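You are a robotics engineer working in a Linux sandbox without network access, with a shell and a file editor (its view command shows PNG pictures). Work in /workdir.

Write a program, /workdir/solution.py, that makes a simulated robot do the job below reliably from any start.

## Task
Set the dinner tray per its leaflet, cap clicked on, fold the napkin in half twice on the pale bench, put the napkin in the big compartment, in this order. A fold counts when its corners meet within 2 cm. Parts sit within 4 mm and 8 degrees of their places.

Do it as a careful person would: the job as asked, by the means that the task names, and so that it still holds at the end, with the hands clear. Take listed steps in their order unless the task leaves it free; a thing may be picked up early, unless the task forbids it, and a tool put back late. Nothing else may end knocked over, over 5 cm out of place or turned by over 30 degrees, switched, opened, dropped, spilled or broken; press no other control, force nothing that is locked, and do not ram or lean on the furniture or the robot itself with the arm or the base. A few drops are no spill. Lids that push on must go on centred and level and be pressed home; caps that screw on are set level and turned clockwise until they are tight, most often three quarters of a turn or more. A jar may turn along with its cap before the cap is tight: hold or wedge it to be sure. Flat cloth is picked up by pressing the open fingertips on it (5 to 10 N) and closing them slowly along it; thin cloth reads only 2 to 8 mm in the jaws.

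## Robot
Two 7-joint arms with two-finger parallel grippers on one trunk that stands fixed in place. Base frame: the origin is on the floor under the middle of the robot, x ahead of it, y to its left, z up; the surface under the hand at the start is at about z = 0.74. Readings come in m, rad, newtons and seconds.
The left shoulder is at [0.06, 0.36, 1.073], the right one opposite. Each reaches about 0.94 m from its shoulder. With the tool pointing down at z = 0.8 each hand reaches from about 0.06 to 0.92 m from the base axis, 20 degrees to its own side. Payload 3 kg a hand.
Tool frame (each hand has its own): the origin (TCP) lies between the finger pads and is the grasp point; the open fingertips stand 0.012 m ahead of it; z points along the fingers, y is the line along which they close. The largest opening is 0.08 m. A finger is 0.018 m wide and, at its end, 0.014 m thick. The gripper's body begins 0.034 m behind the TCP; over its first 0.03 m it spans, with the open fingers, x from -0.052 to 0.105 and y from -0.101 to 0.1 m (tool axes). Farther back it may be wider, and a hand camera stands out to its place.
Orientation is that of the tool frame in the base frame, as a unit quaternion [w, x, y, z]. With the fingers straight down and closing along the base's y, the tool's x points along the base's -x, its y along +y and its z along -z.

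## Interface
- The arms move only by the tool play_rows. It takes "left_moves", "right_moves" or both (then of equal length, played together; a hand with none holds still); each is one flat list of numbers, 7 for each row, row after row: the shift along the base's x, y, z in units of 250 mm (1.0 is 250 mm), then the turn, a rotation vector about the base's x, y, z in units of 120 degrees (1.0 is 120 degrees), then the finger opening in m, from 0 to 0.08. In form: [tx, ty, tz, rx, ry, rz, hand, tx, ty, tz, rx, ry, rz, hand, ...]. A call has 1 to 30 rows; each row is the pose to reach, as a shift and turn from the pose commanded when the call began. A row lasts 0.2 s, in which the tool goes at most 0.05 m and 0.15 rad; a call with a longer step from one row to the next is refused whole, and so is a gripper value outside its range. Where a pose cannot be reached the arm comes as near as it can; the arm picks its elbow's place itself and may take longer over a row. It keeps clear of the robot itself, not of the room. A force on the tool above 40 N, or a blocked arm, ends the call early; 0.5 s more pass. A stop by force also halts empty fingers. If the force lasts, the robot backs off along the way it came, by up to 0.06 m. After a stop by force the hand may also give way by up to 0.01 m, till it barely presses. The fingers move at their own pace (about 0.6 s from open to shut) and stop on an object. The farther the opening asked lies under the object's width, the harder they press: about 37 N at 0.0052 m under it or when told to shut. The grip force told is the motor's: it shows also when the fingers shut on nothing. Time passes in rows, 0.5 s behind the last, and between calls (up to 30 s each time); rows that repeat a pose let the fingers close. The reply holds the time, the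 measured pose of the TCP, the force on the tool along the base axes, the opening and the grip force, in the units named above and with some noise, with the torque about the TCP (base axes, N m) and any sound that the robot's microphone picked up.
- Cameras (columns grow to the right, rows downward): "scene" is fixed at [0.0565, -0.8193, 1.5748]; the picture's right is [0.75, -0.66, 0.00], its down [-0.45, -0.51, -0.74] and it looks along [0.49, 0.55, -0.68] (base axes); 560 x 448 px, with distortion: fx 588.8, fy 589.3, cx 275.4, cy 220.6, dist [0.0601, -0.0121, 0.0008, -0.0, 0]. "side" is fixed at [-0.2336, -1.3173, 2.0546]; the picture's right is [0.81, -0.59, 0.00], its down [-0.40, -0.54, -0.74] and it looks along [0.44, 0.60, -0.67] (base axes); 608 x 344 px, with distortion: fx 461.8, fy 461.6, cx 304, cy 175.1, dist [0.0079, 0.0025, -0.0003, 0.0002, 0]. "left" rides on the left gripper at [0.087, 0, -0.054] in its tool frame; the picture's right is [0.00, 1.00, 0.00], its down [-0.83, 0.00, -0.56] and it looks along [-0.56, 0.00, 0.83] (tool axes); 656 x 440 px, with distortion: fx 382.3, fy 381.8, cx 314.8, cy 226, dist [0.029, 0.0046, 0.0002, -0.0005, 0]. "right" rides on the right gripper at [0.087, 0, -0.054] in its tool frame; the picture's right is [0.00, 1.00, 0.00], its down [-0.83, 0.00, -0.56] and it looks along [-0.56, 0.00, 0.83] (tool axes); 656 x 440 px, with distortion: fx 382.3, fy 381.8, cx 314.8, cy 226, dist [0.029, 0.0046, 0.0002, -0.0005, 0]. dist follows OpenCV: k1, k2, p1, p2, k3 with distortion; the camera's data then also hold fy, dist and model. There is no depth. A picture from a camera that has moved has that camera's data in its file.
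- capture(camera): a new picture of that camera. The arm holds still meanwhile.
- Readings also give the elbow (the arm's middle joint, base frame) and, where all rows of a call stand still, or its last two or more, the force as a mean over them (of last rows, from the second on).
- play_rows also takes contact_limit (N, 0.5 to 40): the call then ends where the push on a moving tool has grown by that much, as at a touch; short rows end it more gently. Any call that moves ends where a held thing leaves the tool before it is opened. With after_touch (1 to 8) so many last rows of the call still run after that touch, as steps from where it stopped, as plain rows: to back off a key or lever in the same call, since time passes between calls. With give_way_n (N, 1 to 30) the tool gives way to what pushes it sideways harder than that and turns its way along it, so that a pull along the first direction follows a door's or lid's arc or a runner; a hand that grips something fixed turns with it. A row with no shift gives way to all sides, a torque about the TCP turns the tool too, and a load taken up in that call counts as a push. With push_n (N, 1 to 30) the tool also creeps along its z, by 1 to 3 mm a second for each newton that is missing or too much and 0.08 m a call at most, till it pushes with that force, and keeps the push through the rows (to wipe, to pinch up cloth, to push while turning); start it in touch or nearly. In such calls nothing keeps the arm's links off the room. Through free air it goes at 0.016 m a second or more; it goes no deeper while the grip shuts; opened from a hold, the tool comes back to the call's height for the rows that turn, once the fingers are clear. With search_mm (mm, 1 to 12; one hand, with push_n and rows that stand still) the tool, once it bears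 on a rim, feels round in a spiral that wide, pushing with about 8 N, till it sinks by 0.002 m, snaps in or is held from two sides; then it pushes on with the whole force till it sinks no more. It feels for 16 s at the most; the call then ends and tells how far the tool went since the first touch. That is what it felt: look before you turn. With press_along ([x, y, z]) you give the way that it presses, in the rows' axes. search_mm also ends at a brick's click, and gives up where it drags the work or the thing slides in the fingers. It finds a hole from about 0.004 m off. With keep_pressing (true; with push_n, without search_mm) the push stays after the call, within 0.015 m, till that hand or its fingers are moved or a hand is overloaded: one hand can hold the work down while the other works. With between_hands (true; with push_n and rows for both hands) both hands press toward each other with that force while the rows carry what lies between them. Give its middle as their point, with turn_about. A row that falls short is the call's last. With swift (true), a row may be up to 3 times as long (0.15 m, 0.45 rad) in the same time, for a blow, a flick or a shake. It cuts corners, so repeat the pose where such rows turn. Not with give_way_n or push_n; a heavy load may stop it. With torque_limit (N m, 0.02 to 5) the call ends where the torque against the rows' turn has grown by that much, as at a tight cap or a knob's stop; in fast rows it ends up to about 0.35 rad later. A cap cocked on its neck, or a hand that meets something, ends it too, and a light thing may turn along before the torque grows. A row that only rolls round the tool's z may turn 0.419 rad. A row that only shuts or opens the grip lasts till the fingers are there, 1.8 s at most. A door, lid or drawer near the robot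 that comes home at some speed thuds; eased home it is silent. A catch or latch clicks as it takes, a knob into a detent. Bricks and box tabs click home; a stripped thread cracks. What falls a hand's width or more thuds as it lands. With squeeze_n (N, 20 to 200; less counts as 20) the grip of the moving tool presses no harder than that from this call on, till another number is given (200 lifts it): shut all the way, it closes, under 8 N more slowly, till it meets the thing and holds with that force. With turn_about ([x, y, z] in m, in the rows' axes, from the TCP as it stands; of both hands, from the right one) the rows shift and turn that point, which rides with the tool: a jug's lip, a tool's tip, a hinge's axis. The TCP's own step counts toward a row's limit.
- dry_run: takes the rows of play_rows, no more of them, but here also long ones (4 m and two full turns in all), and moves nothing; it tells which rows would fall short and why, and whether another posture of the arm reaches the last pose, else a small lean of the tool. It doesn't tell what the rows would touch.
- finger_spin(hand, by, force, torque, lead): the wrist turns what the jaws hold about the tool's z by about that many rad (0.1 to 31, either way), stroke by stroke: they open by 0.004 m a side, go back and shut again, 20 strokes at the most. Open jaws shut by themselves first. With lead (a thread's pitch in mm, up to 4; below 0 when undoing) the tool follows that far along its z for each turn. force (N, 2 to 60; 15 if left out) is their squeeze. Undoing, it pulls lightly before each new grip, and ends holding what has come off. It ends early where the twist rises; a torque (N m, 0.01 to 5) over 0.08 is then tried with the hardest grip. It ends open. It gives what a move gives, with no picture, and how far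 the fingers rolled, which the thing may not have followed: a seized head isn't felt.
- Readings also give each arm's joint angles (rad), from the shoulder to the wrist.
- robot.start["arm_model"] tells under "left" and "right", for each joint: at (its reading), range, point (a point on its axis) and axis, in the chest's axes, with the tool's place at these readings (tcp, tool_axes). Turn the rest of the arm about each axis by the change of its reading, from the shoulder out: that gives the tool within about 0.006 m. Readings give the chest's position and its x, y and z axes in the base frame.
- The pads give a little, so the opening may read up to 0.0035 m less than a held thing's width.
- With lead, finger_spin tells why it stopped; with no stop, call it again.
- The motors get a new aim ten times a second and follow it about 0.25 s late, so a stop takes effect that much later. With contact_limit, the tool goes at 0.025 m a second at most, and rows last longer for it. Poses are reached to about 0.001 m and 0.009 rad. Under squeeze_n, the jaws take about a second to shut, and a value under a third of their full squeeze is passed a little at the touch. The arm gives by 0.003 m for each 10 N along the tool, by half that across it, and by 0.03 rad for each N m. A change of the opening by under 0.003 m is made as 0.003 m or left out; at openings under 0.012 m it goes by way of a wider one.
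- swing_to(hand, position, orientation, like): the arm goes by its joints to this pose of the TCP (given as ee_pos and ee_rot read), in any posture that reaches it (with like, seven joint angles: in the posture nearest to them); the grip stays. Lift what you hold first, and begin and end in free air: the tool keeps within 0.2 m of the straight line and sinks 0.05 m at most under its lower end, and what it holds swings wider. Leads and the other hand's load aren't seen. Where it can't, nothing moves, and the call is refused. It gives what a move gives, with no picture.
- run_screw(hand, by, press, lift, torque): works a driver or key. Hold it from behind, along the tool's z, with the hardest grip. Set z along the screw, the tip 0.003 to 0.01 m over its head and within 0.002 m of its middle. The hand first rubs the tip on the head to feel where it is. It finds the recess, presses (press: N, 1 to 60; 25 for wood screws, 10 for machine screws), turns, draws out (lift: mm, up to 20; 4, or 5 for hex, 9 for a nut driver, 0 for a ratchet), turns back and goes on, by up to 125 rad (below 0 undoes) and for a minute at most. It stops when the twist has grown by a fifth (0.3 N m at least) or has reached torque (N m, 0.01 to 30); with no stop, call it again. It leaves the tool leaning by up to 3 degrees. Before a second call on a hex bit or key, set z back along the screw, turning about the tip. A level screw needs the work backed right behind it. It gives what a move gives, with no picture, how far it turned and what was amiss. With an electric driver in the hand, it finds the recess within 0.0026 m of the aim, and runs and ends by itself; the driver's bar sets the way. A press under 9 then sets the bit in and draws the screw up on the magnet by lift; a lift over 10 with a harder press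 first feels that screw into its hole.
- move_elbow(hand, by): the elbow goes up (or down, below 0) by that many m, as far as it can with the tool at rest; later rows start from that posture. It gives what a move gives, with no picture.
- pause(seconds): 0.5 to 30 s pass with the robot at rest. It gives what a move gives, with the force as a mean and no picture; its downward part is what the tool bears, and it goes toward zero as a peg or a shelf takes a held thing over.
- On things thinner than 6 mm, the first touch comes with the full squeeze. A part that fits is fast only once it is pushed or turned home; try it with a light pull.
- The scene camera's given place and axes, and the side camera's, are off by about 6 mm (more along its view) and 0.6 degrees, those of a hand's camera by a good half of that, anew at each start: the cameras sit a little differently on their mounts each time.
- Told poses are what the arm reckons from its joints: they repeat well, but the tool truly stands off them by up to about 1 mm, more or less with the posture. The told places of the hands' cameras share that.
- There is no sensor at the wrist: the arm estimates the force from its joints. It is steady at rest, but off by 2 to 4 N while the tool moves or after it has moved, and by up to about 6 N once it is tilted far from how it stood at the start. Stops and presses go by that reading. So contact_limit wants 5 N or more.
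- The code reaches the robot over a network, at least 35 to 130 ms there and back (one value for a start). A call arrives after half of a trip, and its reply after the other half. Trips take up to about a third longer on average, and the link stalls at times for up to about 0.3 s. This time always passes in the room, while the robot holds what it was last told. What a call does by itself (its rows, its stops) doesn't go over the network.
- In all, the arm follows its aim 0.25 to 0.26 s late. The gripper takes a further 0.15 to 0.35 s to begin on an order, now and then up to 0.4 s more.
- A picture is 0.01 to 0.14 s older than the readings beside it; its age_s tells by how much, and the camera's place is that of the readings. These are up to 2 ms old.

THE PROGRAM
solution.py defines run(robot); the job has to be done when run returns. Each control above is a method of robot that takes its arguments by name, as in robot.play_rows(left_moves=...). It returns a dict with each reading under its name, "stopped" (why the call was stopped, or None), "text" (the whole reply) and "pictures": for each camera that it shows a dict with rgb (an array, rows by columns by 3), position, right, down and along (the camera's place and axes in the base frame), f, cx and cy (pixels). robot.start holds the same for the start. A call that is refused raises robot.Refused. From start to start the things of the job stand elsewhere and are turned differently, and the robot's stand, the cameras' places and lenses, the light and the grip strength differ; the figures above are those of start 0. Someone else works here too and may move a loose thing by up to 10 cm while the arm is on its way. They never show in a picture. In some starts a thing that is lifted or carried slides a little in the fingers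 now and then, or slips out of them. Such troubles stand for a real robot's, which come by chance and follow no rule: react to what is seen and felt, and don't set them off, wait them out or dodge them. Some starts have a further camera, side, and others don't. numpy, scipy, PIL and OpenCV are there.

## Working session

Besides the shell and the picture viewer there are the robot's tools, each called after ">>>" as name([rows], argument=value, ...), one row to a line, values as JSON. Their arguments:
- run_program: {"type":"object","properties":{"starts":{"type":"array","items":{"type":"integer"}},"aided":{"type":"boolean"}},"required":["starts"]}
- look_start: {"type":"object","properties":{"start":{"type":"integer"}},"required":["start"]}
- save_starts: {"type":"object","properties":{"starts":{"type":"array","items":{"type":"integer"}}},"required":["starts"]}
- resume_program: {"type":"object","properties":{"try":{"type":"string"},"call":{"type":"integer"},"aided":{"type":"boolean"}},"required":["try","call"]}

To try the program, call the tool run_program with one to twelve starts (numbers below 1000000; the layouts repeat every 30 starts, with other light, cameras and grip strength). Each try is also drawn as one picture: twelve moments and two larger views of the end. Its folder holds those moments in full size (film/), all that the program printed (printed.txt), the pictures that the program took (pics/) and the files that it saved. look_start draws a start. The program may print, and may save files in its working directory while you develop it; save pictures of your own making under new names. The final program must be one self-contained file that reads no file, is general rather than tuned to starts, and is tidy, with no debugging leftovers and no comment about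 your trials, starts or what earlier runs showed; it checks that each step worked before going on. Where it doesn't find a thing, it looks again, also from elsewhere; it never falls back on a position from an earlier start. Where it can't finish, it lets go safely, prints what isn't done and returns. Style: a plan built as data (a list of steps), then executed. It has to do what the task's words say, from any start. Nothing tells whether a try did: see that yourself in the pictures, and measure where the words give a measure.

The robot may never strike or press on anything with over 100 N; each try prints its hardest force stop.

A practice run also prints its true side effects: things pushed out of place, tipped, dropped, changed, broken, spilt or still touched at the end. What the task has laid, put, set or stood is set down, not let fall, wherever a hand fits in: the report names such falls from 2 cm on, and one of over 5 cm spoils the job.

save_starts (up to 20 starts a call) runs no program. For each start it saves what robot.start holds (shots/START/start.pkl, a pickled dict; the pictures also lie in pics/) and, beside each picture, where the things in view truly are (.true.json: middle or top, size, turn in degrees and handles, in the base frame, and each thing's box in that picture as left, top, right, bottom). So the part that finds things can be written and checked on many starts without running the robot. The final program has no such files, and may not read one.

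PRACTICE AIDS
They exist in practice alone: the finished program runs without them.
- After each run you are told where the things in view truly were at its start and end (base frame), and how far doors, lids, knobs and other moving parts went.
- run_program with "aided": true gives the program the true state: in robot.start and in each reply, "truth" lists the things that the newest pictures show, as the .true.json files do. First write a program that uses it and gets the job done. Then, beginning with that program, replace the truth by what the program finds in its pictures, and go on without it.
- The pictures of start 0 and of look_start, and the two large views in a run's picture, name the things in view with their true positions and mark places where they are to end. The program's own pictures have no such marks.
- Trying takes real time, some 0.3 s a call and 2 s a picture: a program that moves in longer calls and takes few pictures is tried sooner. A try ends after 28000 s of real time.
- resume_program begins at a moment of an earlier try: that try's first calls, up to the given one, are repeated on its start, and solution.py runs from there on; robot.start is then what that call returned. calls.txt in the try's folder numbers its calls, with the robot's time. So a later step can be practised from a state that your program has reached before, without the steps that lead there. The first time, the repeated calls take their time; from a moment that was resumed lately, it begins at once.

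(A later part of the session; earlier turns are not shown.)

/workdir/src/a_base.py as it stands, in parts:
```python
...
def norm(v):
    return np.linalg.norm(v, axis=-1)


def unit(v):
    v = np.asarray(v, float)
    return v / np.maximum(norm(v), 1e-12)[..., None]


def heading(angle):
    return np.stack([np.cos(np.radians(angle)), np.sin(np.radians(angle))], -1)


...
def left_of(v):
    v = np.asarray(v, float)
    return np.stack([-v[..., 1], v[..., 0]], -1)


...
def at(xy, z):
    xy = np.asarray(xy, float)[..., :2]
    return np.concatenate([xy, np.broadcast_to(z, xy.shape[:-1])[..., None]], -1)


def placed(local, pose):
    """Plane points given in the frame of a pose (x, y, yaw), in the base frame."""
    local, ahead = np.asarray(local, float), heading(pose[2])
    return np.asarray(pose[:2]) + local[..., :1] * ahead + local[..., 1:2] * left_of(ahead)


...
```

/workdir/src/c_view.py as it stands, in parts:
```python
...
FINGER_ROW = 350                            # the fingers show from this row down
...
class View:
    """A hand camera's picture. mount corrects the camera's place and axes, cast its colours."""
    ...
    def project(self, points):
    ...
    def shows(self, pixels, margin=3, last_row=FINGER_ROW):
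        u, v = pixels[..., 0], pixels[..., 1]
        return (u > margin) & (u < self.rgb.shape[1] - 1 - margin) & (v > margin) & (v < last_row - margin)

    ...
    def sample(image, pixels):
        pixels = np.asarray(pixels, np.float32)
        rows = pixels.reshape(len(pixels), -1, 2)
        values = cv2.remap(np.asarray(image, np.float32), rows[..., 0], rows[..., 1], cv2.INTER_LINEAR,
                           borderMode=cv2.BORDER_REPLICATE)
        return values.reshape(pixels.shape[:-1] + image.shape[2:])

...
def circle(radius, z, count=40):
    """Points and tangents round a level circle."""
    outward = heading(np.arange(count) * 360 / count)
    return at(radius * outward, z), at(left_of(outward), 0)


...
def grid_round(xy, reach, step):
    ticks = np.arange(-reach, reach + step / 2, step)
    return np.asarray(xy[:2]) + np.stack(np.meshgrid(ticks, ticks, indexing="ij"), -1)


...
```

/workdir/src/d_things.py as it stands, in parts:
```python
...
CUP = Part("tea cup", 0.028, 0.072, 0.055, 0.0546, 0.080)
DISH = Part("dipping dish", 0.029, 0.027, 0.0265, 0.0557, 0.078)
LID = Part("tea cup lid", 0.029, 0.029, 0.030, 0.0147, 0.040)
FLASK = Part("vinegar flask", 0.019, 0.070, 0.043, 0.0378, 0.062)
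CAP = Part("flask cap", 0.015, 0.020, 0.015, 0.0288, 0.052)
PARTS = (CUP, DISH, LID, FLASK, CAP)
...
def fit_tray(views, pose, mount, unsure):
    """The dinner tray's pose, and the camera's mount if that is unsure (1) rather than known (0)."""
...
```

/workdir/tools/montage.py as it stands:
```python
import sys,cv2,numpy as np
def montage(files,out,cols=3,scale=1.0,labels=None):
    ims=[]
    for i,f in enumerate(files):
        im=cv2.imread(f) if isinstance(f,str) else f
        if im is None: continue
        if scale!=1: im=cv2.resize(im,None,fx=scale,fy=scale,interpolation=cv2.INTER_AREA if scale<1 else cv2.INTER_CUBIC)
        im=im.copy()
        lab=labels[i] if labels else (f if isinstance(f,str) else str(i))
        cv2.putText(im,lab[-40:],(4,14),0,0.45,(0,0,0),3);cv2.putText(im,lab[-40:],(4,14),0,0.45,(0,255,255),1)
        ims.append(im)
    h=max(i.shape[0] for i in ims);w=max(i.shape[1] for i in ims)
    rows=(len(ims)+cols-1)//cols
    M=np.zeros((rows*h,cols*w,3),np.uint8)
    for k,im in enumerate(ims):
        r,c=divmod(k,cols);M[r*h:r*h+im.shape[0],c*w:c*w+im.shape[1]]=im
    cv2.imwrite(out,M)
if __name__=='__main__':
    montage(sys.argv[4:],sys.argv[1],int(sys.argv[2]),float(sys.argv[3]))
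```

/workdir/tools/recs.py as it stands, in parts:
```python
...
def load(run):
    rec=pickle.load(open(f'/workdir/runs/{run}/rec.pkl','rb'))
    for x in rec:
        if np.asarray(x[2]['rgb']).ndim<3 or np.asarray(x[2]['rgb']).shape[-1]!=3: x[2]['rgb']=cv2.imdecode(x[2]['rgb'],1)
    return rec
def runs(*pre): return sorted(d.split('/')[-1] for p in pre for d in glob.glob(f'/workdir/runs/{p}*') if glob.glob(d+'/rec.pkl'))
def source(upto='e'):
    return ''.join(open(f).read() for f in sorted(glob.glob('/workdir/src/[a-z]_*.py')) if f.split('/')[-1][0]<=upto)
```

```bash
cd /workdir; cat dev/t1.py dev/harness.py tools/build.sh tools/recs.py tools/rec.py tools/log.sh; cat /tmp/cal.py
```

```text
def body(robot):
    job=Job(robot); A=job.arms; h='right'
    A.travel(left=(np.array([0.45,0.45,1.08]),down(0),WIDE))
    v=job.look(h,looking_at((0.55,-0.47),0.45),tag='survey_tray')
    t=truth('big compartment')[0]; job.tray=np.r_[np.array(t['top'][:2])-(0.055,0),t['yaw']+90]
    for yaw,z in ((-60,0.94),(30,0.94),(120,0.94),(120,0.86),(30,0.86),(-60,0.86)):
        A.move(h,(at(placed((-0.03,0),job.tray),z),down(yaw)),turn_speed=0.72); job.look(h,tag='cal')
    job.look(h,looking_at((0.60,-0.15),0.42,0,20),tag='survey_mid')
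    def note(v):
        for p in PARTS:
            for t in v.truth:
                if t['name']==p.name:
                    job.parts[p]=at(t['centre'],t['foot_top_z'][0])
                    if t['tilt']>3: print('T tilted',t)
        job.sticks=[np.r_[t['centre'][:2],t['yaw']+180,t['foot_top_z'][0]] for t in v.truth if 'walnut' in t['name']] or job.sticks
        if job.prep is None: t=truth('dipping dish')[0]; job.prep=np.r_[placed((0.003,0.002),np.r_[t['centre'][:2],t['yaw']+90]),t['yaw']+90]
        for t in truth('big compartment'): job.tray=np.r_[np.array(t['top'][:2])-(0.055,0),t['yaw']+90]
    def rel(v,name,tag):
        ts=[t for t in v.truth if t['name']==name]
        if not ts: print('T',tag,name,'unseen'); return
        t=min(ts,key=lambda t:norm(np.array(t['centre'])-A.pos(h)))
        print('T',tag,name,(A.rot(h).inv().apply(np.array(t['centre'])-A.pos(h))*1000).round(),'tilt',t['tilt'],'yaw',t['yaw'],t['centre'],A.opening(h))
    note(job.look(h,looking_at((0.47,0.08),0.36,30,15),tag='survey_parts'))
    for part,well,seat,yaw2 in ((CUP,CUP_WELL,.745,90),(DISH,DISH_WELL,.745,90),(LID,CUP_WELL,.811,0),(FLASK,FLASK_WELL,.745,90),(CAP,FLASK_WELL,.806,90)):
        for attempt in range(3):
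            xy=job.parts[part][:2]
            if attempt or part is not CUP: note(job.look(h,looking_at(xy,0.30,30 if xy[1]>-.2 else 0,10),tag='parts'))
            for k in range(3):
                foot=job.parts[part]; g=foot+part.grip*UP; yaw=best_yaw(g,part.opening,job.posts(part),yaw2)
                print('T yaw',part.name,yaw,room_at(g,yaw,part.opening,job.posts(part)))
                top=max(job.posts()[norm(job.posts()[:,:2]-g[:2])<0.12,3].max()-0.02,foot[2]+part.height+0.04)
                note(job.look(h,(at(g,top),down(yaw),part.opening),tag='hover '+part.name))
                if norm(job.parts[part]-foot)<0.003: break
                print('T MOVED',part.name,foot,job.parts[part])
            why=A.move(h,(g,),speed=0.025,contact_limit=6)
            v=job.look(h,tag='around '+part.name); rel(v,part.name,'around'); note(v)
            if why or norm(job.parts[part]-foot)>0.004: print('T MOVED late',why); A.rise(h,0.06); continue
            A.move(h,(None,None,0),(None,None,0),squeeze_n=40)
            goal=at(placed(well,job.tray),seat+part.grip)
            path=carry_path(g,goal+0.02*UP,(yaw,yaw2),(-part.radius,part.radius,part.radius,-part.grip),job.posts(part),job.tray[0]+np.array([-0.02,0.01,0.04]))
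            print('T path',[(p*1000).round().astype(int).tolist() for p,_ in path[::4]])
            why=A.move(h,(path[0][0],),speed=0.06); rel(job.look(h,tag='lifted '+part.name),part.name,'lifted')
            why=why or A.move(h,*path[1:],speed=0.125)
            v=job.look(h,tag='preplace '+part.name); rel(v,part.name,'preplace')
            if why:
                print('T LOST',part.name,why,A.pos(h)); A.rise(h,0.08,WIDE); job.parts[part]=A.pos(h)
                v=job.look(h,looking_at(A.pos(h),0.3,0,25),tag='lost'); rel(v,part.name,'lost'); note(v); continue
            A.move(h,(goal+0.02*UP,),speed=0.1)
            why=A.move(h,(goal-0.004*UP,),speed=0.025,contact_limit=6); print('T touch',why and why[:30],(A.pos(h)-goal)*1000)
            if part is CAP: r=A.move(h,*[(None,)]*8,push_n=25); print('T cap',(A.pos(h)-goal)*1000,'snap' in A.state['text'])
            A.move(h,(None,None,A.opening(h)+0.014)); A.rise(h,part.height-part.grip+0.04+(0.02 if part is DISH else 0))
            v=job.look(h,tag='placed '+part.name); rel(v,part.name,'placed'); note(v)
            if norm(job.parts[part][:2]-goal[:2])<0.004: break
    for x in (-0.142,-0.154):
        for attempt in range(3):
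            note(job.look(h,looking_at(placed((-0.07,0),job.prep),0.30,0,25),tag='sticks'))
            loose=[s for s in job.sticks if s[1]>job.tray[1]+0.13]
            if not loose: break
            s=max(loose,key=lambda s:s[0]); g=at(s,s[3]+0.0135); yaw=s[2]%360
            v=job.look(h,(g+0.07*UP,down(yaw),0.022),tag='hover stick'); rel(v,'walnut chopstick','hover')
            why=A.move(h,(g+0.03*UP,)) or A.move(h,(g,),speed=0.025,contact_limit=6)
            rel(job.look(h,tag='around stick'),'walnut chopstick','around')
            if why: A.rise(h,0.06); continue
            A.move(h,(None,None,0),(None,None,0),squeeze_n=40)
            if A.opening(h)<0.003: print('T missed'); A.rise(h,0.06,0.022); continue
            goal=at(placed((x,0),job.tray),STICK_IN_SLOT+0.0135+(0.0065 if x<-0.15 else 0.003)); job.sticks=[t for t in job.sticks if t is not s]
            path=carry_path(g,goal+0.02*UP,(yaw,90+job.tray[2]),(-0.105,0.105,0.004,-0.0135),job.posts(),(goal[0]-0.015,goal[0]))
            print('T path',[(p*1000).round().astype(int).tolist() for p,_ in path[::4]])
            why=A.move(h,(path[0][0],),speed=0.06); rel(job.look(h,tag='lifted stick'),'walnut chopstick','lifted')
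            why=why or A.move(h,*path[1:],speed=0.125) or A.move(h,(goal+0.02*UP,),speed=0.08)
            rel(job.look(h,tag='preplace stick'),'walnut chopstick','preplace')
            if why: print('T LOST stick',why,A.pos(h)); A.rise(h,0.08,WIDE); job.look(h,looking_at(A.pos(h),0.3,0,25),tag='lost'); continue
            why=A.move(h,(goal,),speed=0.025,contact_limit=6); print('T touch',why and why[:30],(A.pos(h)-goal)*1000)
            A.move(h,(None,None,0.0125)); A.rise(h,0.09)
            rel(job.look(h,tag='placed stick'),'walnut chopstick','placed')
            break
    A.move(h,(None,None,WIDE),squeeze_n=200)
    v=job.look(h,looking_at(placed((-0.11,0),job.tray),0.3,0,30),tag='end')
    print('T end',[(t['name'][-5:],t['centre'],t['tilt']) for t in v.truth if t['name'] in [p.name for p in PARTS]+['walnut chopstick','dinner tray']])
run=harness(body)

# ================= dev harness
import sys,pickle,time,os,traceback
sys.path.insert(0,'/workdir/dev')
from dbg import Spy, quiet, start_no
REC=[]; SPY=[None]
def truth(name):
    return [t for t in SPY[0].truth or [] if t['name']==name]
_look=Job.look
def _rec_look(self,hand,waypoint=None,tag=None):
    v=_look(self,hand,waypoint); r=SPY[0]; f=sys._getframe(1)
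    tag=tag or f.f_code.co_name
    pic=dict(r.pic['pictures'][hand]); pic['rgb']=cv2.imencode('.png',np.asarray(pic['rgb']))[1]
    REC.append((tag,hand,pic,r.pic.get('truth'),dict({k:v for k,v in r.last.items() if k.startswith(('left','right'))},call=r.n,mount=self.mount[hand],cast=self.cast[hand])))
    print('LOOK',len(REC)-1,tag,hand)
    v.truth=r.pic.get('truth'); v.index=len(REC)-1
    return v
Job.look=_rec_look
def harness(body):
    def run(robot):
        quiet(); SPY[0]=Spy(robot)
        try: body(SPY[0])
        except Exception: print(traceback.format_exc())
        finally: pickle.dump(REC,open('rec.pkl','wb'))
    return run
#!/bin/bash
# build.sh [dev harness file]: concatenates src into solution.py
cd /workdir; cat src/[a-z]_*.py > solution.py
[ -n "$1" ] && cat dev/harness.py "$@" >> solution.py
python3 -m pyflakes solution.py 2>/dev/null; python3 -c "import ast;ast.parse(open('solution.py').read())"
import pickle,cv2,numpy as np,glob,re
def load(run):
    rec=pickle.load(open(f'/workdir/runs/{run}/rec.pkl','rb'))
    for x in rec:
        if np.asarray(x[2]['rgb']).ndim<3 or np.asarray(x[2]['rgb']).shape[-1]!=3: x[2]['rgb']=cv2.imdecode(x[2]['rgb'],1)
    return rec
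def runs(*pre): return sorted(d.split('/')[-1] for p in pre for d in glob.glob(f'/workdir/runs/{p}*') if glob.glob(d+'/rec.pkl'))
def source(upto='e'):
    return ''.join(open(f).read() for f in sorted(glob.glob('/workdir/src/[a-z]_*.py')) if f.split('/')[-1][0]<=upto)
import sys,pickle,glob,cv2,numpy as np,re
sys.path.insert(0,'/workdir/tools'); sys.path.insert(0,'/workdir/dev'); from montage import montage
# rec.py cols scale tagregex runs...
cols,scale,rx=int(sys.argv[1]),float(sys.argv[2]),sys.argv[3]
ims=[];labs=[]
for r in sys.argv[4:]:
    try: rec=__import__('recs').load(r)
    except Exception as e: print(r,e); continue
    for i,x in enumerate(rec):
        if re.fullmatch(rx,x[0]) or re.fullmatch(rx,str(i)):
            im=np.asarray(x[2]['rgb'])[...,::-1].astype(float); ims.append(np.clip(im*235/np.percentile(im,99),0,255).astype(np.uint8)); labs.append(r.replace('start','s')+f' {i} '+x[0])
montage(ims,'/workdir/view/out.png',cols,scale,labs)
#!/bin/bash
sed 's/stops so far.*//; s/ rt=[0-9.]*//; s/play_rows //; s/{} //' /workdir/runs/$1/log.txt | grep -v " capture " | cut -c1-${2:-260}
import sys,pickle,time; sys.path.insert(0,'/workdir/tools'); import recs
exec(recs.source())
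np.set_printoptions(precision=1,suppress=True,linewidth=200)
out={}
for run in recs.runs('070','071'):
    r=recs.load(run); ca=r[0][4]['cast']
    V=[View(x[2],cast=ca) for x in r[:9]]
    c=np.array([.521,-.525])+(.05 if run.endswith('t20') else 0)
    t=time.time()
    p0=find_box(V[0],tray_colour(V[0]),TRAY_SIZE,TRAY_TOP,(0.55,-0.5))
    if p0 is None: print(run,'none'); continue
    p,m,sup=fit_tray(V[:7],p0,np.zeros(6),1); t=time.time()-t
    p2,m2,_=fit_tray([V[i] for i in(0,1,2,3)],p0,np.zeros(6),1)
    print(run[4:],(p0[:2]-c)*1000,'fit',(p[:2]-c)*1000,p[2].round(2),m[:3]*1000,np.degrees(m[3:]).round(2),round(sup,2),round(t,1),'sub',(p2[:2]-c)*1000,(m2-m)[:3]*1000, 'each',[((fit_tray([v],p,m,0)[0]-p)[:2]*1000).round(1).tolist() for v in V[:7:2]])
    q=find_prep_tray(V[8].remounted(m),(0.47,0.1)); d=[t for t in r[8][3] if t['name']=='dipping dish'][0]
    print('      prep',None if q is None else ((q[:2]-placed((0.003,0.002),np.r_[d['centre'][:2],d['yaw']+90]))*1000,round(q[2]-d['yaw']-90,1)))
    out[run]=m
pickle.dump(out,open('/workdir/dev/mounts.pkl','wb'))
```

```bash
cd /workdir; ls runs | tail -30; cat shots/0/*right*.true.json 2>/dev/null | head -c 3000; ls shots/0 shots/0/pics
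```

```text
062_start0
063_start8
064_start8
065_start8
066_start8
067_start0
068_start7
069_start0
069_start10
069_start12
069_start2
069_start20
069_start23
069_start26
069_start41
069_start47
069_start5
069_start6
069_start9
070_start5
071_start10
071_start12
071_start20
071_start23
071_start41
071_start47
071_start56
071_start6
071_start63
071_start9
shots/0:
pics
start.pkl

shots/0/pics:
000_left.json
000_left.png
000_left.true.json
000_right.json
000_right.png
000_right.true.json
000_scene.json
000_scene.png
000_scene.true.json
000_side.json
000_side.png
000_side.true.json
```

```bash
cd /workdir; python3 tools/rec.py 2 0.9 'survey_tray|survey_parts' 071_start20 071_start6; python3 - <<'E'
import sys; sys.path.insert(0,'/workdir/tools'); import recs
r=recs.load('071_start6')
for i,x in enumerate(r): print(i,x[0],end=' | ')
print()
for t in r[8][3]: print(t)
E
```

```text
0 survey_tray | 1 cal | 2 cal | 3 cal | 4 cal | 5 cal | 6 cal | 7 survey_mid | 8 survey_parts | 9 hover tea cup | 10 around tea cup | 11 lifted tea cup | 12 preplace tea cup | 13 placed tea cup | 14 parts | 15 hover dipping dish | 16 around dipping dish | 17 lifted dipping dish | 18 preplace dipping dish | 19 lost | 20 parts | 21 hover dipping dish | 22 around dipping dish | 23 lifted dipping dish | 24 preplace dipping dish | 25 placed dipping dish | 26 parts | 27 hover tea cup lid | 28 around tea cup lid | 29 lifted tea cup lid | 30 preplace tea cup lid | 31 placed tea cup lid | 32 parts | 33 hover vinegar flask | 34 around vinegar flask | 35 lifted vinegar flask | 36 preplace vinegar flask | 37 placed vinegar flask | 38 parts | 39 hover flask cap | 40 around flask cap | 41 lifted flask cap | 42 preplace flask cap | 43 placed flask cap | 44 sticks | 45 hover stick | 46 around stick | 47 lifted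 stick | 48 preplace stick | 49 placed stick | 50 sticks | 51 hover stick | 52 around stick | 53 lifted stick | 54 preplace stick | 55 lost | 56 sticks | 57 hover stick | 58 around stick | 59 sticks | 60 hover stick | 61 around stick | 62 end | 
{'name': 'tea cup', 'centre': [0.442, 0.18, 0.78], 'size': [0.056, 0.056, 0.072], 'yaw': -86.0, 'tilt': 0, 'foot_top_z': [0.744, 0.816]}
{'name': 'dipping dish', 'centre': [0.449, 0.098, 0.757], 'size': [0.058, 0.058, 0.027], 'yaw': -86.0, 'tilt': 0, 'foot_top_z': [0.744, 0.771]}
{'name': 'vinegar flask', 'centre': [0.455, 0.022, 0.779], 'size': [0.038, 0.038, 0.07], 'yaw': -86.0, 'tilt': 0, 'foot_top_z': [0.744, 0.814]}
{'name': 'tea cup lid', 'centre': [0.523, 0.146, 0.758], 'size': [0.058, 0.058, 0.029], 'yaw': -86.0, 'tilt': 0, 'foot_top_z': [0.744, 0.773]}
{'name': 'walnut chopstick', 'centre': [0.36, 0.093, 0.759], 'size': [0.21, 0.007, 0.007], 'yaw': -86.0, 'tilt': 0, 'foot_top_z': [0.756, 0.763]}
{'name': 'walnut chopstick', 'centre': [0.394, 0.096, 0.759], 'size': [0.21, 0.007, 0.007], 'yaw': -86.0, 'tilt': 0, 'foot_top_z': [0.756, 0.763]}
{'name': 'flask cap', 'centre': [0.53, 0.057, 0.754], 'size': [0.03, 0.03, 0.02], 'yaw': -86.0, 'tilt': 0, 'foot_top_z': [0.744, 0.764]}
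{'name': 'napkin', 'centre': [0.672, 0.265, 0.757], 'corners': [[0.59, 0.328, 0.753], [0.594, 0.187, 0.741], [0.751, 0.199, 0.741], [0.734, 0.344, 0.741]], 'top_z': 0.804, 'own_corners': [[0.613, 0.327, 0.741], [0.594, 0.187, 0.741], [0.751, 0.199, 0.741], [0.734, 0.344, 0.741]], 'lies_open': 0.25}
{'name': 'pale bench', 'top': [0.696, -0.25, 0.74], 'size': [1.26, 0.78], 'yaw': -90.0}
{'name': 'big compartment', 'top': [0.576, -0.525, 0.745], 'size': [0.23, 0.21], 'yaw': -90.0}
{'name': 'grey prep tray', 'centre': [0.451, 0.1, 0.748], 'size': [0.25, 0.24, 0.016], 'yaw': -86.0, 'tilt': 0, 'foot_top_z': [0.74, 0.756]}
{'name': 'bamboo peg', 'centre': [0.465, 0.525, 0.791], 'size': [0.013, 0.013, 0.085], 'yaw': -90.0, 'tilt': 0, 'foot_top_z': [0.749, 0.834]}
{'name': 'bamboo peg', 'centre': [0.509, 0.525, 0.791], 'size': [0.013, 0.013, 0.085], 'yaw': -90.0, 'tilt': 0, 'foot_top_z': [0.749, 0.834]}
{'name': 'bamboo peg', 'centre': [0.465, 0.57, 0.791], 'size': [0.013, 0.013, 0.085], 'yaw': -90.0, 'tilt': 0, 'foot_top_z': [0.749, 0.834]}
{'name': 'bamboo peg', 'centre': [0.553, 0.525, 0.791], 'size': [0.013, 0.013, 0.085], 'yaw': -90.0, 'tilt': 0, 'foot_top_z': [0.749, 0.834]}
{'name': 'bamboo peg', 'centre': [0.509, 0.57, 0.791], 'size': [0.013, 0.013, 0.085], 'yaw': -90.0, 'tilt': 0, 'foot_top_z': [0.749, 0.834]}
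```

View /workdir/view/out.png

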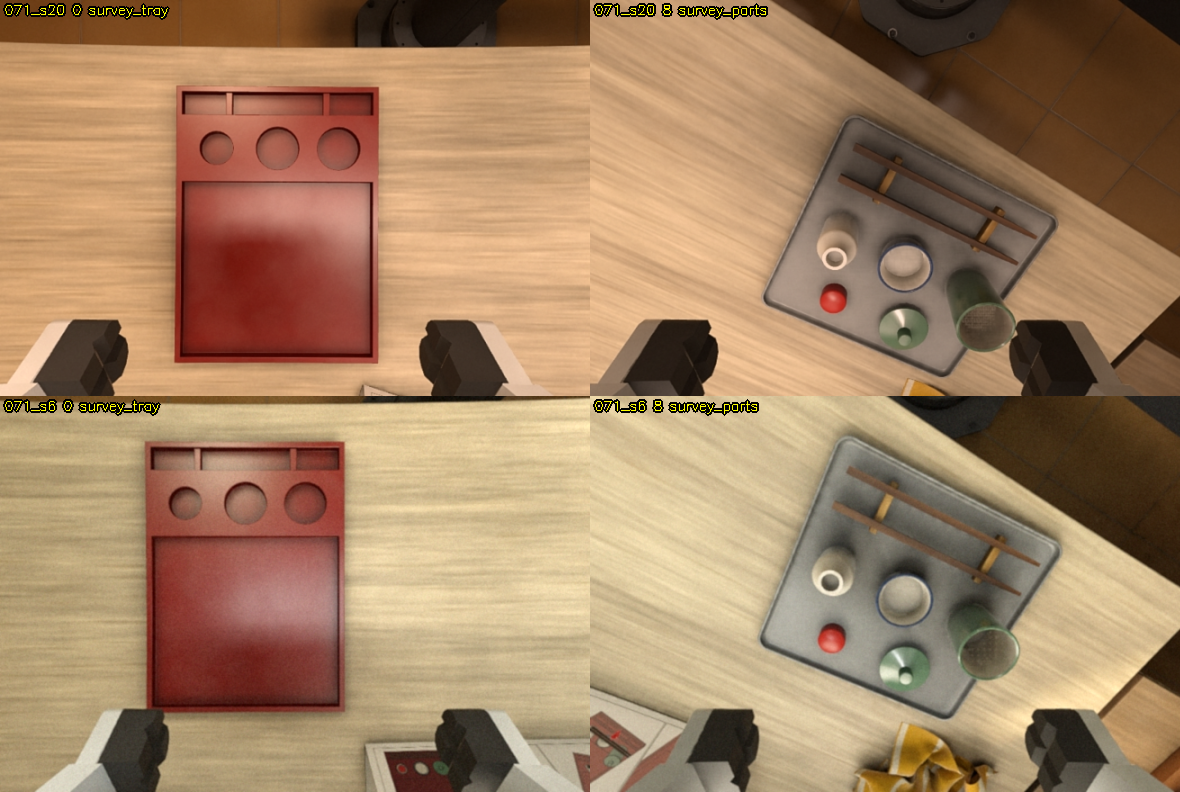

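```bash
cd /workdir
cat > /tmp/crops.py <<'E'
import sys,pickle; sys.path.insert(0,'/workdir/tools'); import recs
from montage import montage
exec(recs.source())
M=pickle.load(open('/workdir/dev/mounts.pkl','rb'))
ims=[];labs=[]
def crop(run,r,i,name,R=0.05):
    x=r[i]; v=View(x[2],M.get(run,np.zeros(6)),x[4]['cast'])
    ts=[t for t in x[3] if t['name']==name]
    if not ts: return
    c=np.array(ts[0]['centre']); p=v.project(c); s=int(R*382/((c-v.origin)@v.axes)[2])
    im=cv2.getRectSubPix(np.asarray(x[2]['rgb']),(2*s,2*s),tuple(p))[...,::-1].astype(float)
    ims.append(cv2.resize(np.clip(im*235/np.percentile(x[2]['rgb'],99),0,255).astype(np.uint8),(200,200),interpolation=cv2.INTER_CUBIC)); labs.append(f'{run[4:]} {i} {x[0][:6]}')
run='071_start9'; r=recs.load(run)
for part in PARTS:
    for tag in ('survey_parts','hover '+part.name,'around '+part.name,'preplace '+part.name,'placed '+part.name,'end'):
        i=[k for k,x in enumerate(r) if x[0]==tag][-1]; n=len(ims); crop(run,r,i,part.name)
        if len(ims)==n: ims.append(np.zeros((200,200,3),np.uint8)); labs.append('')
montage(ims,'/workdir/view/out.png',6,1,labs)
E
python3 /tmp/crops.py
```

```text
(no output)
```

View /workdir/view/out.png

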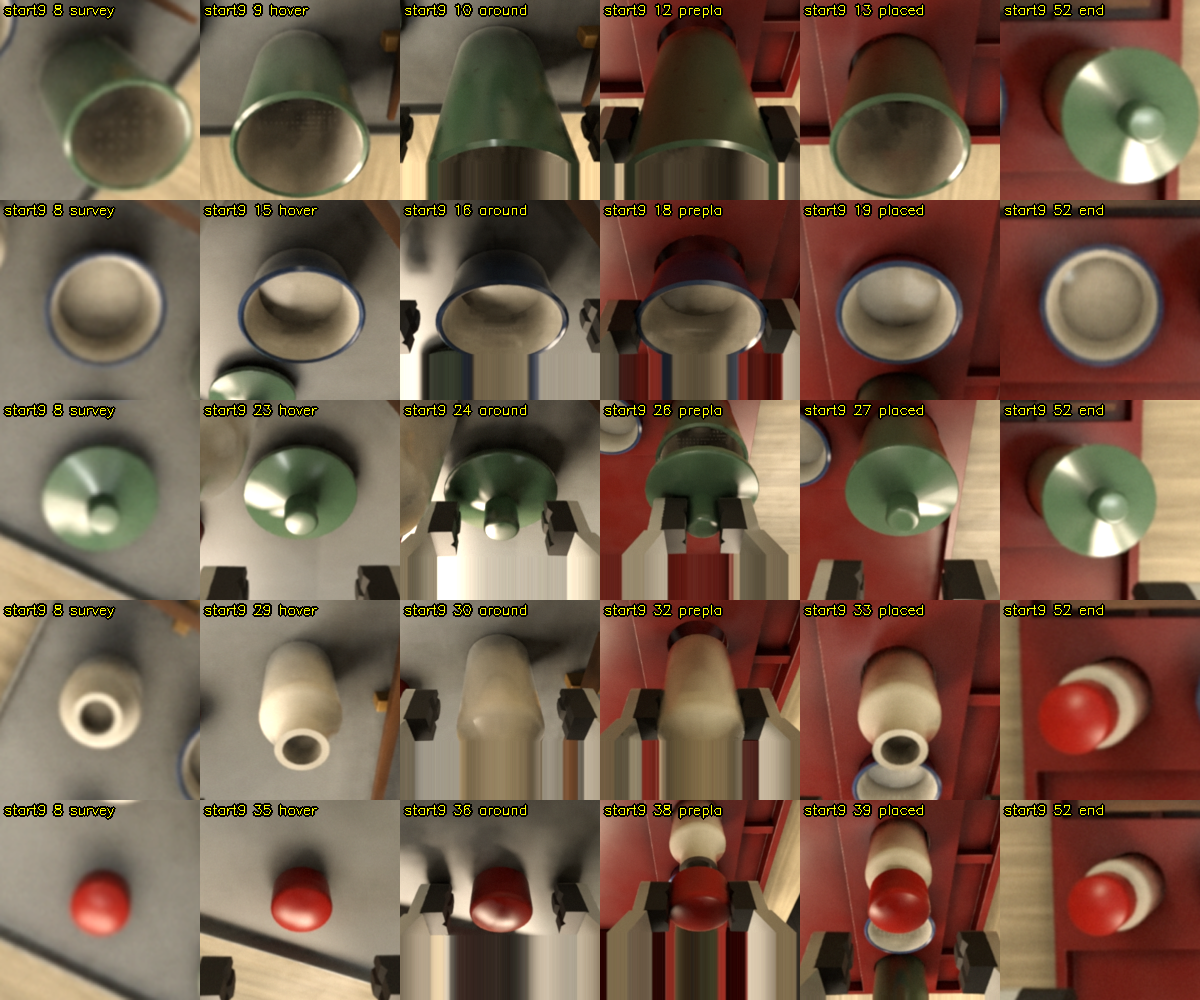

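```bash
cd /workdir; cat > /tmp/prof.py <<'E'
import sys,pickle; sys.path.insert(0,'/workdir/tools'); import recs
from montage import montage
exec(recs.source())
M=pickle.load(open('/workdir/dev/mounts.pkl','rb'))
# accumulate ring edge energy over (r,h) for each part
acc={p.name:0 for p in PARTS}; sil={p.name:0 for p in PARTS}
R=np.arange(4,34,0.25)/1000; H=np.arange(-2,78,0.5)/1000
ang=np.arange(0,360,10); o=heading(ang)
for run in ['071_start9','071_start10','071_start12','071_start41','071_start47','071_start56']:
    r=recs.load(run)
    for x in r:
        if not x[0].startswith(('hover','parts','survey_parts')): continue
        v=View(x[2],M[run],x[4]['cast'])
        gx,gy=cv2.Sobel(v.tone,cv2.CV_32F,1,0)/8,cv2.Sobel(v.tone,cv2.CV_32F,0,1)/8
        for p in PARTS:
            ts=[t for t in x[3] if t['name']==p.name]
            if not ts or ts[0]['centre'][1]<-0.2 or (x[0].startswith('hover') and p.name not in x[0]): continue
            foot=at(ts[0]['centre'],0.744)
            P=foot+np.concatenate([R[:,None,None,None]*o[None,None]+0*H[None,:,None,None],np.broadcast_to(H[None,:,None,None],(len(R),len(H),len(ang),1))],-1)
            px=v.project(P); n=left_of(unit(v.project(P+1e-4*at(left_of(o),0))-px))
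            g=norm(v.sample(gx,px)*n[...,:1]+v.sample(gy,px)*n[...,1:])
            acc[p.name]=acc[p.name]+np.minimum(g,0.04).mean(-1)
ims=[]
for p in PARTS:
    a=acc[p.name].T[::-1]; a=a/a.max()
    pk=(a==ndimage.maximum_filter(a,(9,7)))&(a>0.55)
    print(p.name,[(R[j]*1000,H[::-1][i]*1000,round(a[i,j],2)) for i,j in zip(*np.nonzero(pk))])
    ims.append(cv2.applyColorMap(cv2.resize((a*255).astype(np.uint8),(200,520)),cv2.COLORMAP_JET))
cv2.imwrite('/workdir/view/out.png',np.hstack(ims))
E
python3 /tmp/prof.py | sed 's/np.float[0-9]*//g'
```

```text
tea cup [((27.25), (73.5), (1.0)), ((24.25), (3.5), (0.56)), ((25.75), (1.5), (0.55)), ((23.5), (0.5), (0.56)), ((24.75), (-2.0), (0.55))]
dipping dish [((5.25), (65.0), (0.55)), ((26.5), (26.5), (1.0)), ((29.5), (5.5), (0.6)), ((21.5), (5.0), (0.72)), ((23.5), (-1.0), (0.7))]
tea cup lid [((5.0), (46.5), (0.6)), ((17.0), (43.0), (0.57)), ((11.25), (37.5), (0.66)), ((6.5), (30.0), (1.0)), ((32.75), (19.0), (0.71)), ((7.0), (15.0), (0.99)), ((28.75), (11.5), (0.97)), ((4.0), (4.5), (0.82)), ((24.75), (-2.0), (0.69))]
vinegar flask [((7.5), (71.0), (1.0)), ((9.25), (67.5), (0.91)), ((19.0), (51.5), (0.71))]
flask cap [((4.0), (34.0), (0.56)), ((14.5), (17.5), (1.0)), ((4.0), (11.0), (0.73)), ((8.75), (6.0), (0.72)), ((14.0), (-0.5), (0.81)), ((4.0), (-1.5), (0.59))]
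```

```bash
cd /workdir; cat > /tmp/col.py <<'E'
import sys,pickle; sys.path.insert(0,'/workdir/tools'); import recs
exec(recs.source())
M=pickle.load(open('/workdir/dev/mounts.pkl','rb'))
for run in recs.runs('070','071'):
    if run not in M:
        r=recs.load(run); V=[View(x[2],cast=r[0][4]['cast']) for x in r[:7]]
        p,m,s=fit_tray(V,np.r_[.571,-.475,0],np.zeros(6),1); M[run]=m; print(run,p,m,s)
pickle.dump(M,open('/workdir/dev/mounts.pkl','wb'))
paint={CUP:(27,71),DISH:(27.8,27),LID:(19,12),FLASK:(13,30),CAP:(9,10)}
S={}
for run in M:
    r=recs.load(run)
    for x in r:
        if not x[0].startswith(('hover','parts','survey_parts','placed','end','sticks')): continue
        v=View(x[2],M[run],x[4]['cast']); F=np.dstack([v.red,v.blue,v.light])
        def add(k,P):
            px=v.project(P); ok=v.shows(px)
            if ok.any(): S.setdefault(k,[]).append(v.sample(F,px)[ok])
        for t in x[3]:
            for p in PARTS:
                if t['name']==p.name and t['tilt']<3:
                    on=t['centre'][1]<-0.3
                    if on and p in(CUP,FLASK) and 'placed '+p.name!=x[0]: continue
                    add(p.name+(' T' if on else ''),at(t['centre'],t['foot_top_z'][0])+circle(paint[p][0]/1000,paint[p][1]/1000)[0])
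            if 'walnut' in t['name']: add('stick'+(' T' if t['centre'][1]<-0.3 else ''),np.array(t['centre'])+at(np.linspace(-.08,.08,20)[:,None]*heading(t['yaw']),0.002))
            if t['name']=='big compartment': add('tray',at(np.array(t['top'][:2])+grid_round((0,0),.09,.02).reshape(-1,2),.745))
            if t['name']=='grey prep tray': add('prep',at(placed(np.c_[np.linspace(-.1,.1,20),np.full(20,.112)],np.r_[t['centre'][:2],t['yaw']]),.744))
        add('bench',at(np.array([.5,-.2])+grid_round((0,0),.09,.02).reshape(-1,2),.74))
np.set_printoptions(precision=2,suppress=True,linewidth=200)
for k in sorted(S):
    a=np.concatenate(S[k]); print(f'{k:16s}',len(a),*[np.percentile(a[:,j],[5,25,50,75,95]) for j in range(3)])
E
python3 /tmp/col.py
```

```text
071_start20 [ 0.57337814 -0.47564836 -0.19730905] [ 0.00181461  0.00130199  0.0096165   0.00660762  0.00304226 -0.00223886] 0.8765828305716192
bench            2801 [0.09 0.1  0.11 0.11 0.12] [-0.22 -0.21 -0.2  -0.2  -0.18] [-0.19 -0.1  -0.03  0.02  0.06]
dipping dish     1578 [-0.14 -0.06 -0.03  0.01  0.05] [-0.07  0.02  0.08  0.13  0.24] [-1.34 -1.01 -0.77 -0.54 -0.27]
dipping dish T   2758 [-0.13 -0.03  0.04  0.2   0.85] [-0.14  0.02  0.13  0.2   0.27] [-1.77 -1.12 -0.89 -0.65 -0.16]
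flask cap        4156 [0.51 0.89 1.1  1.23 1.35] [-0.25 -0.19 -0.15 -0.11 -0.07] [-1.97 -1.57 -1.3  -0.96 -0.4 ]
flask cap T      1102 [0.62 1.08 1.27 1.36 1.46] [-0.38 -0.28 -0.22 -0.17 -0.11] [-1.73 -1.54 -1.39 -1.12 -0.54]
prep             1692 [-0.01  0.01  0.02  0.03  0.05] [-0.1  -0.05 -0.04 -0.03  0.  ] [-0.62 -0.39 -0.3  -0.22 -0.12]
stick            4382 [0.21 0.26 0.31 0.35 0.4 ] [-0.42 -0.33 -0.27 -0.22 -0.17] [-1.46 -1.21 -1.04 -0.88 -0.73]
stick T          1003 [0.22 0.24 0.27 0.31 0.35] [-0.34 -0.27 -0.23 -0.2  -0.17] [-1.2  -0.93 -0.79 -0.68 -0.56]
tea cup          854 [-0.19 -0.13 -0.09 -0.02  0.08] [-0.32 -0.26 -0.23 -0.19 -0.1 ] [-1.01 -0.77 -0.61 -0.44 -0.08]
tea cup T        430 [-0.18 -0.14 -0.08  0.09  0.36] [-0.43 -0.33 -0.3  -0.25 -0.11] [-1.36 -0.96 -0.72 -0.51 -0.18]
tea cup lid      2598 [-0.25 -0.21 -0.17 -0.1  -0.01] [-0.3  -0.25 -0.22 -0.15 -0.06] [-0.92 -0.53 -0.36 -0.19  0.15]
tea cup lid T    960 [-0.23 -0.2  -0.18 -0.13  0.  ] [-0.35 -0.32 -0.28 -0.23 -0.1 ] [-0.74 -0.54 -0.44 -0.31  0.11]
tray             2991 [0.18 0.49 0.75 0.96 1.13] [-0.27 -0.17 -0.12 -0.09 -0.03] [-1.48 -1.21 -0.91 -0.56 -0.11]
vinegar flask    2800 [0.03 0.06 0.08 0.1  0.12] [-0.23 -0.18 -0.15 -0.11 -0.06] [-0.8  -0.53 -0.33 -0.09  0.14]
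vinegar flask T  360 [0.1  0.11 0.13 0.23 0.35] [-0.35 -0.3  -0.25 -0.21 -0.19] [-0.61 -0.35 -0.06  0.05  0.15]
```

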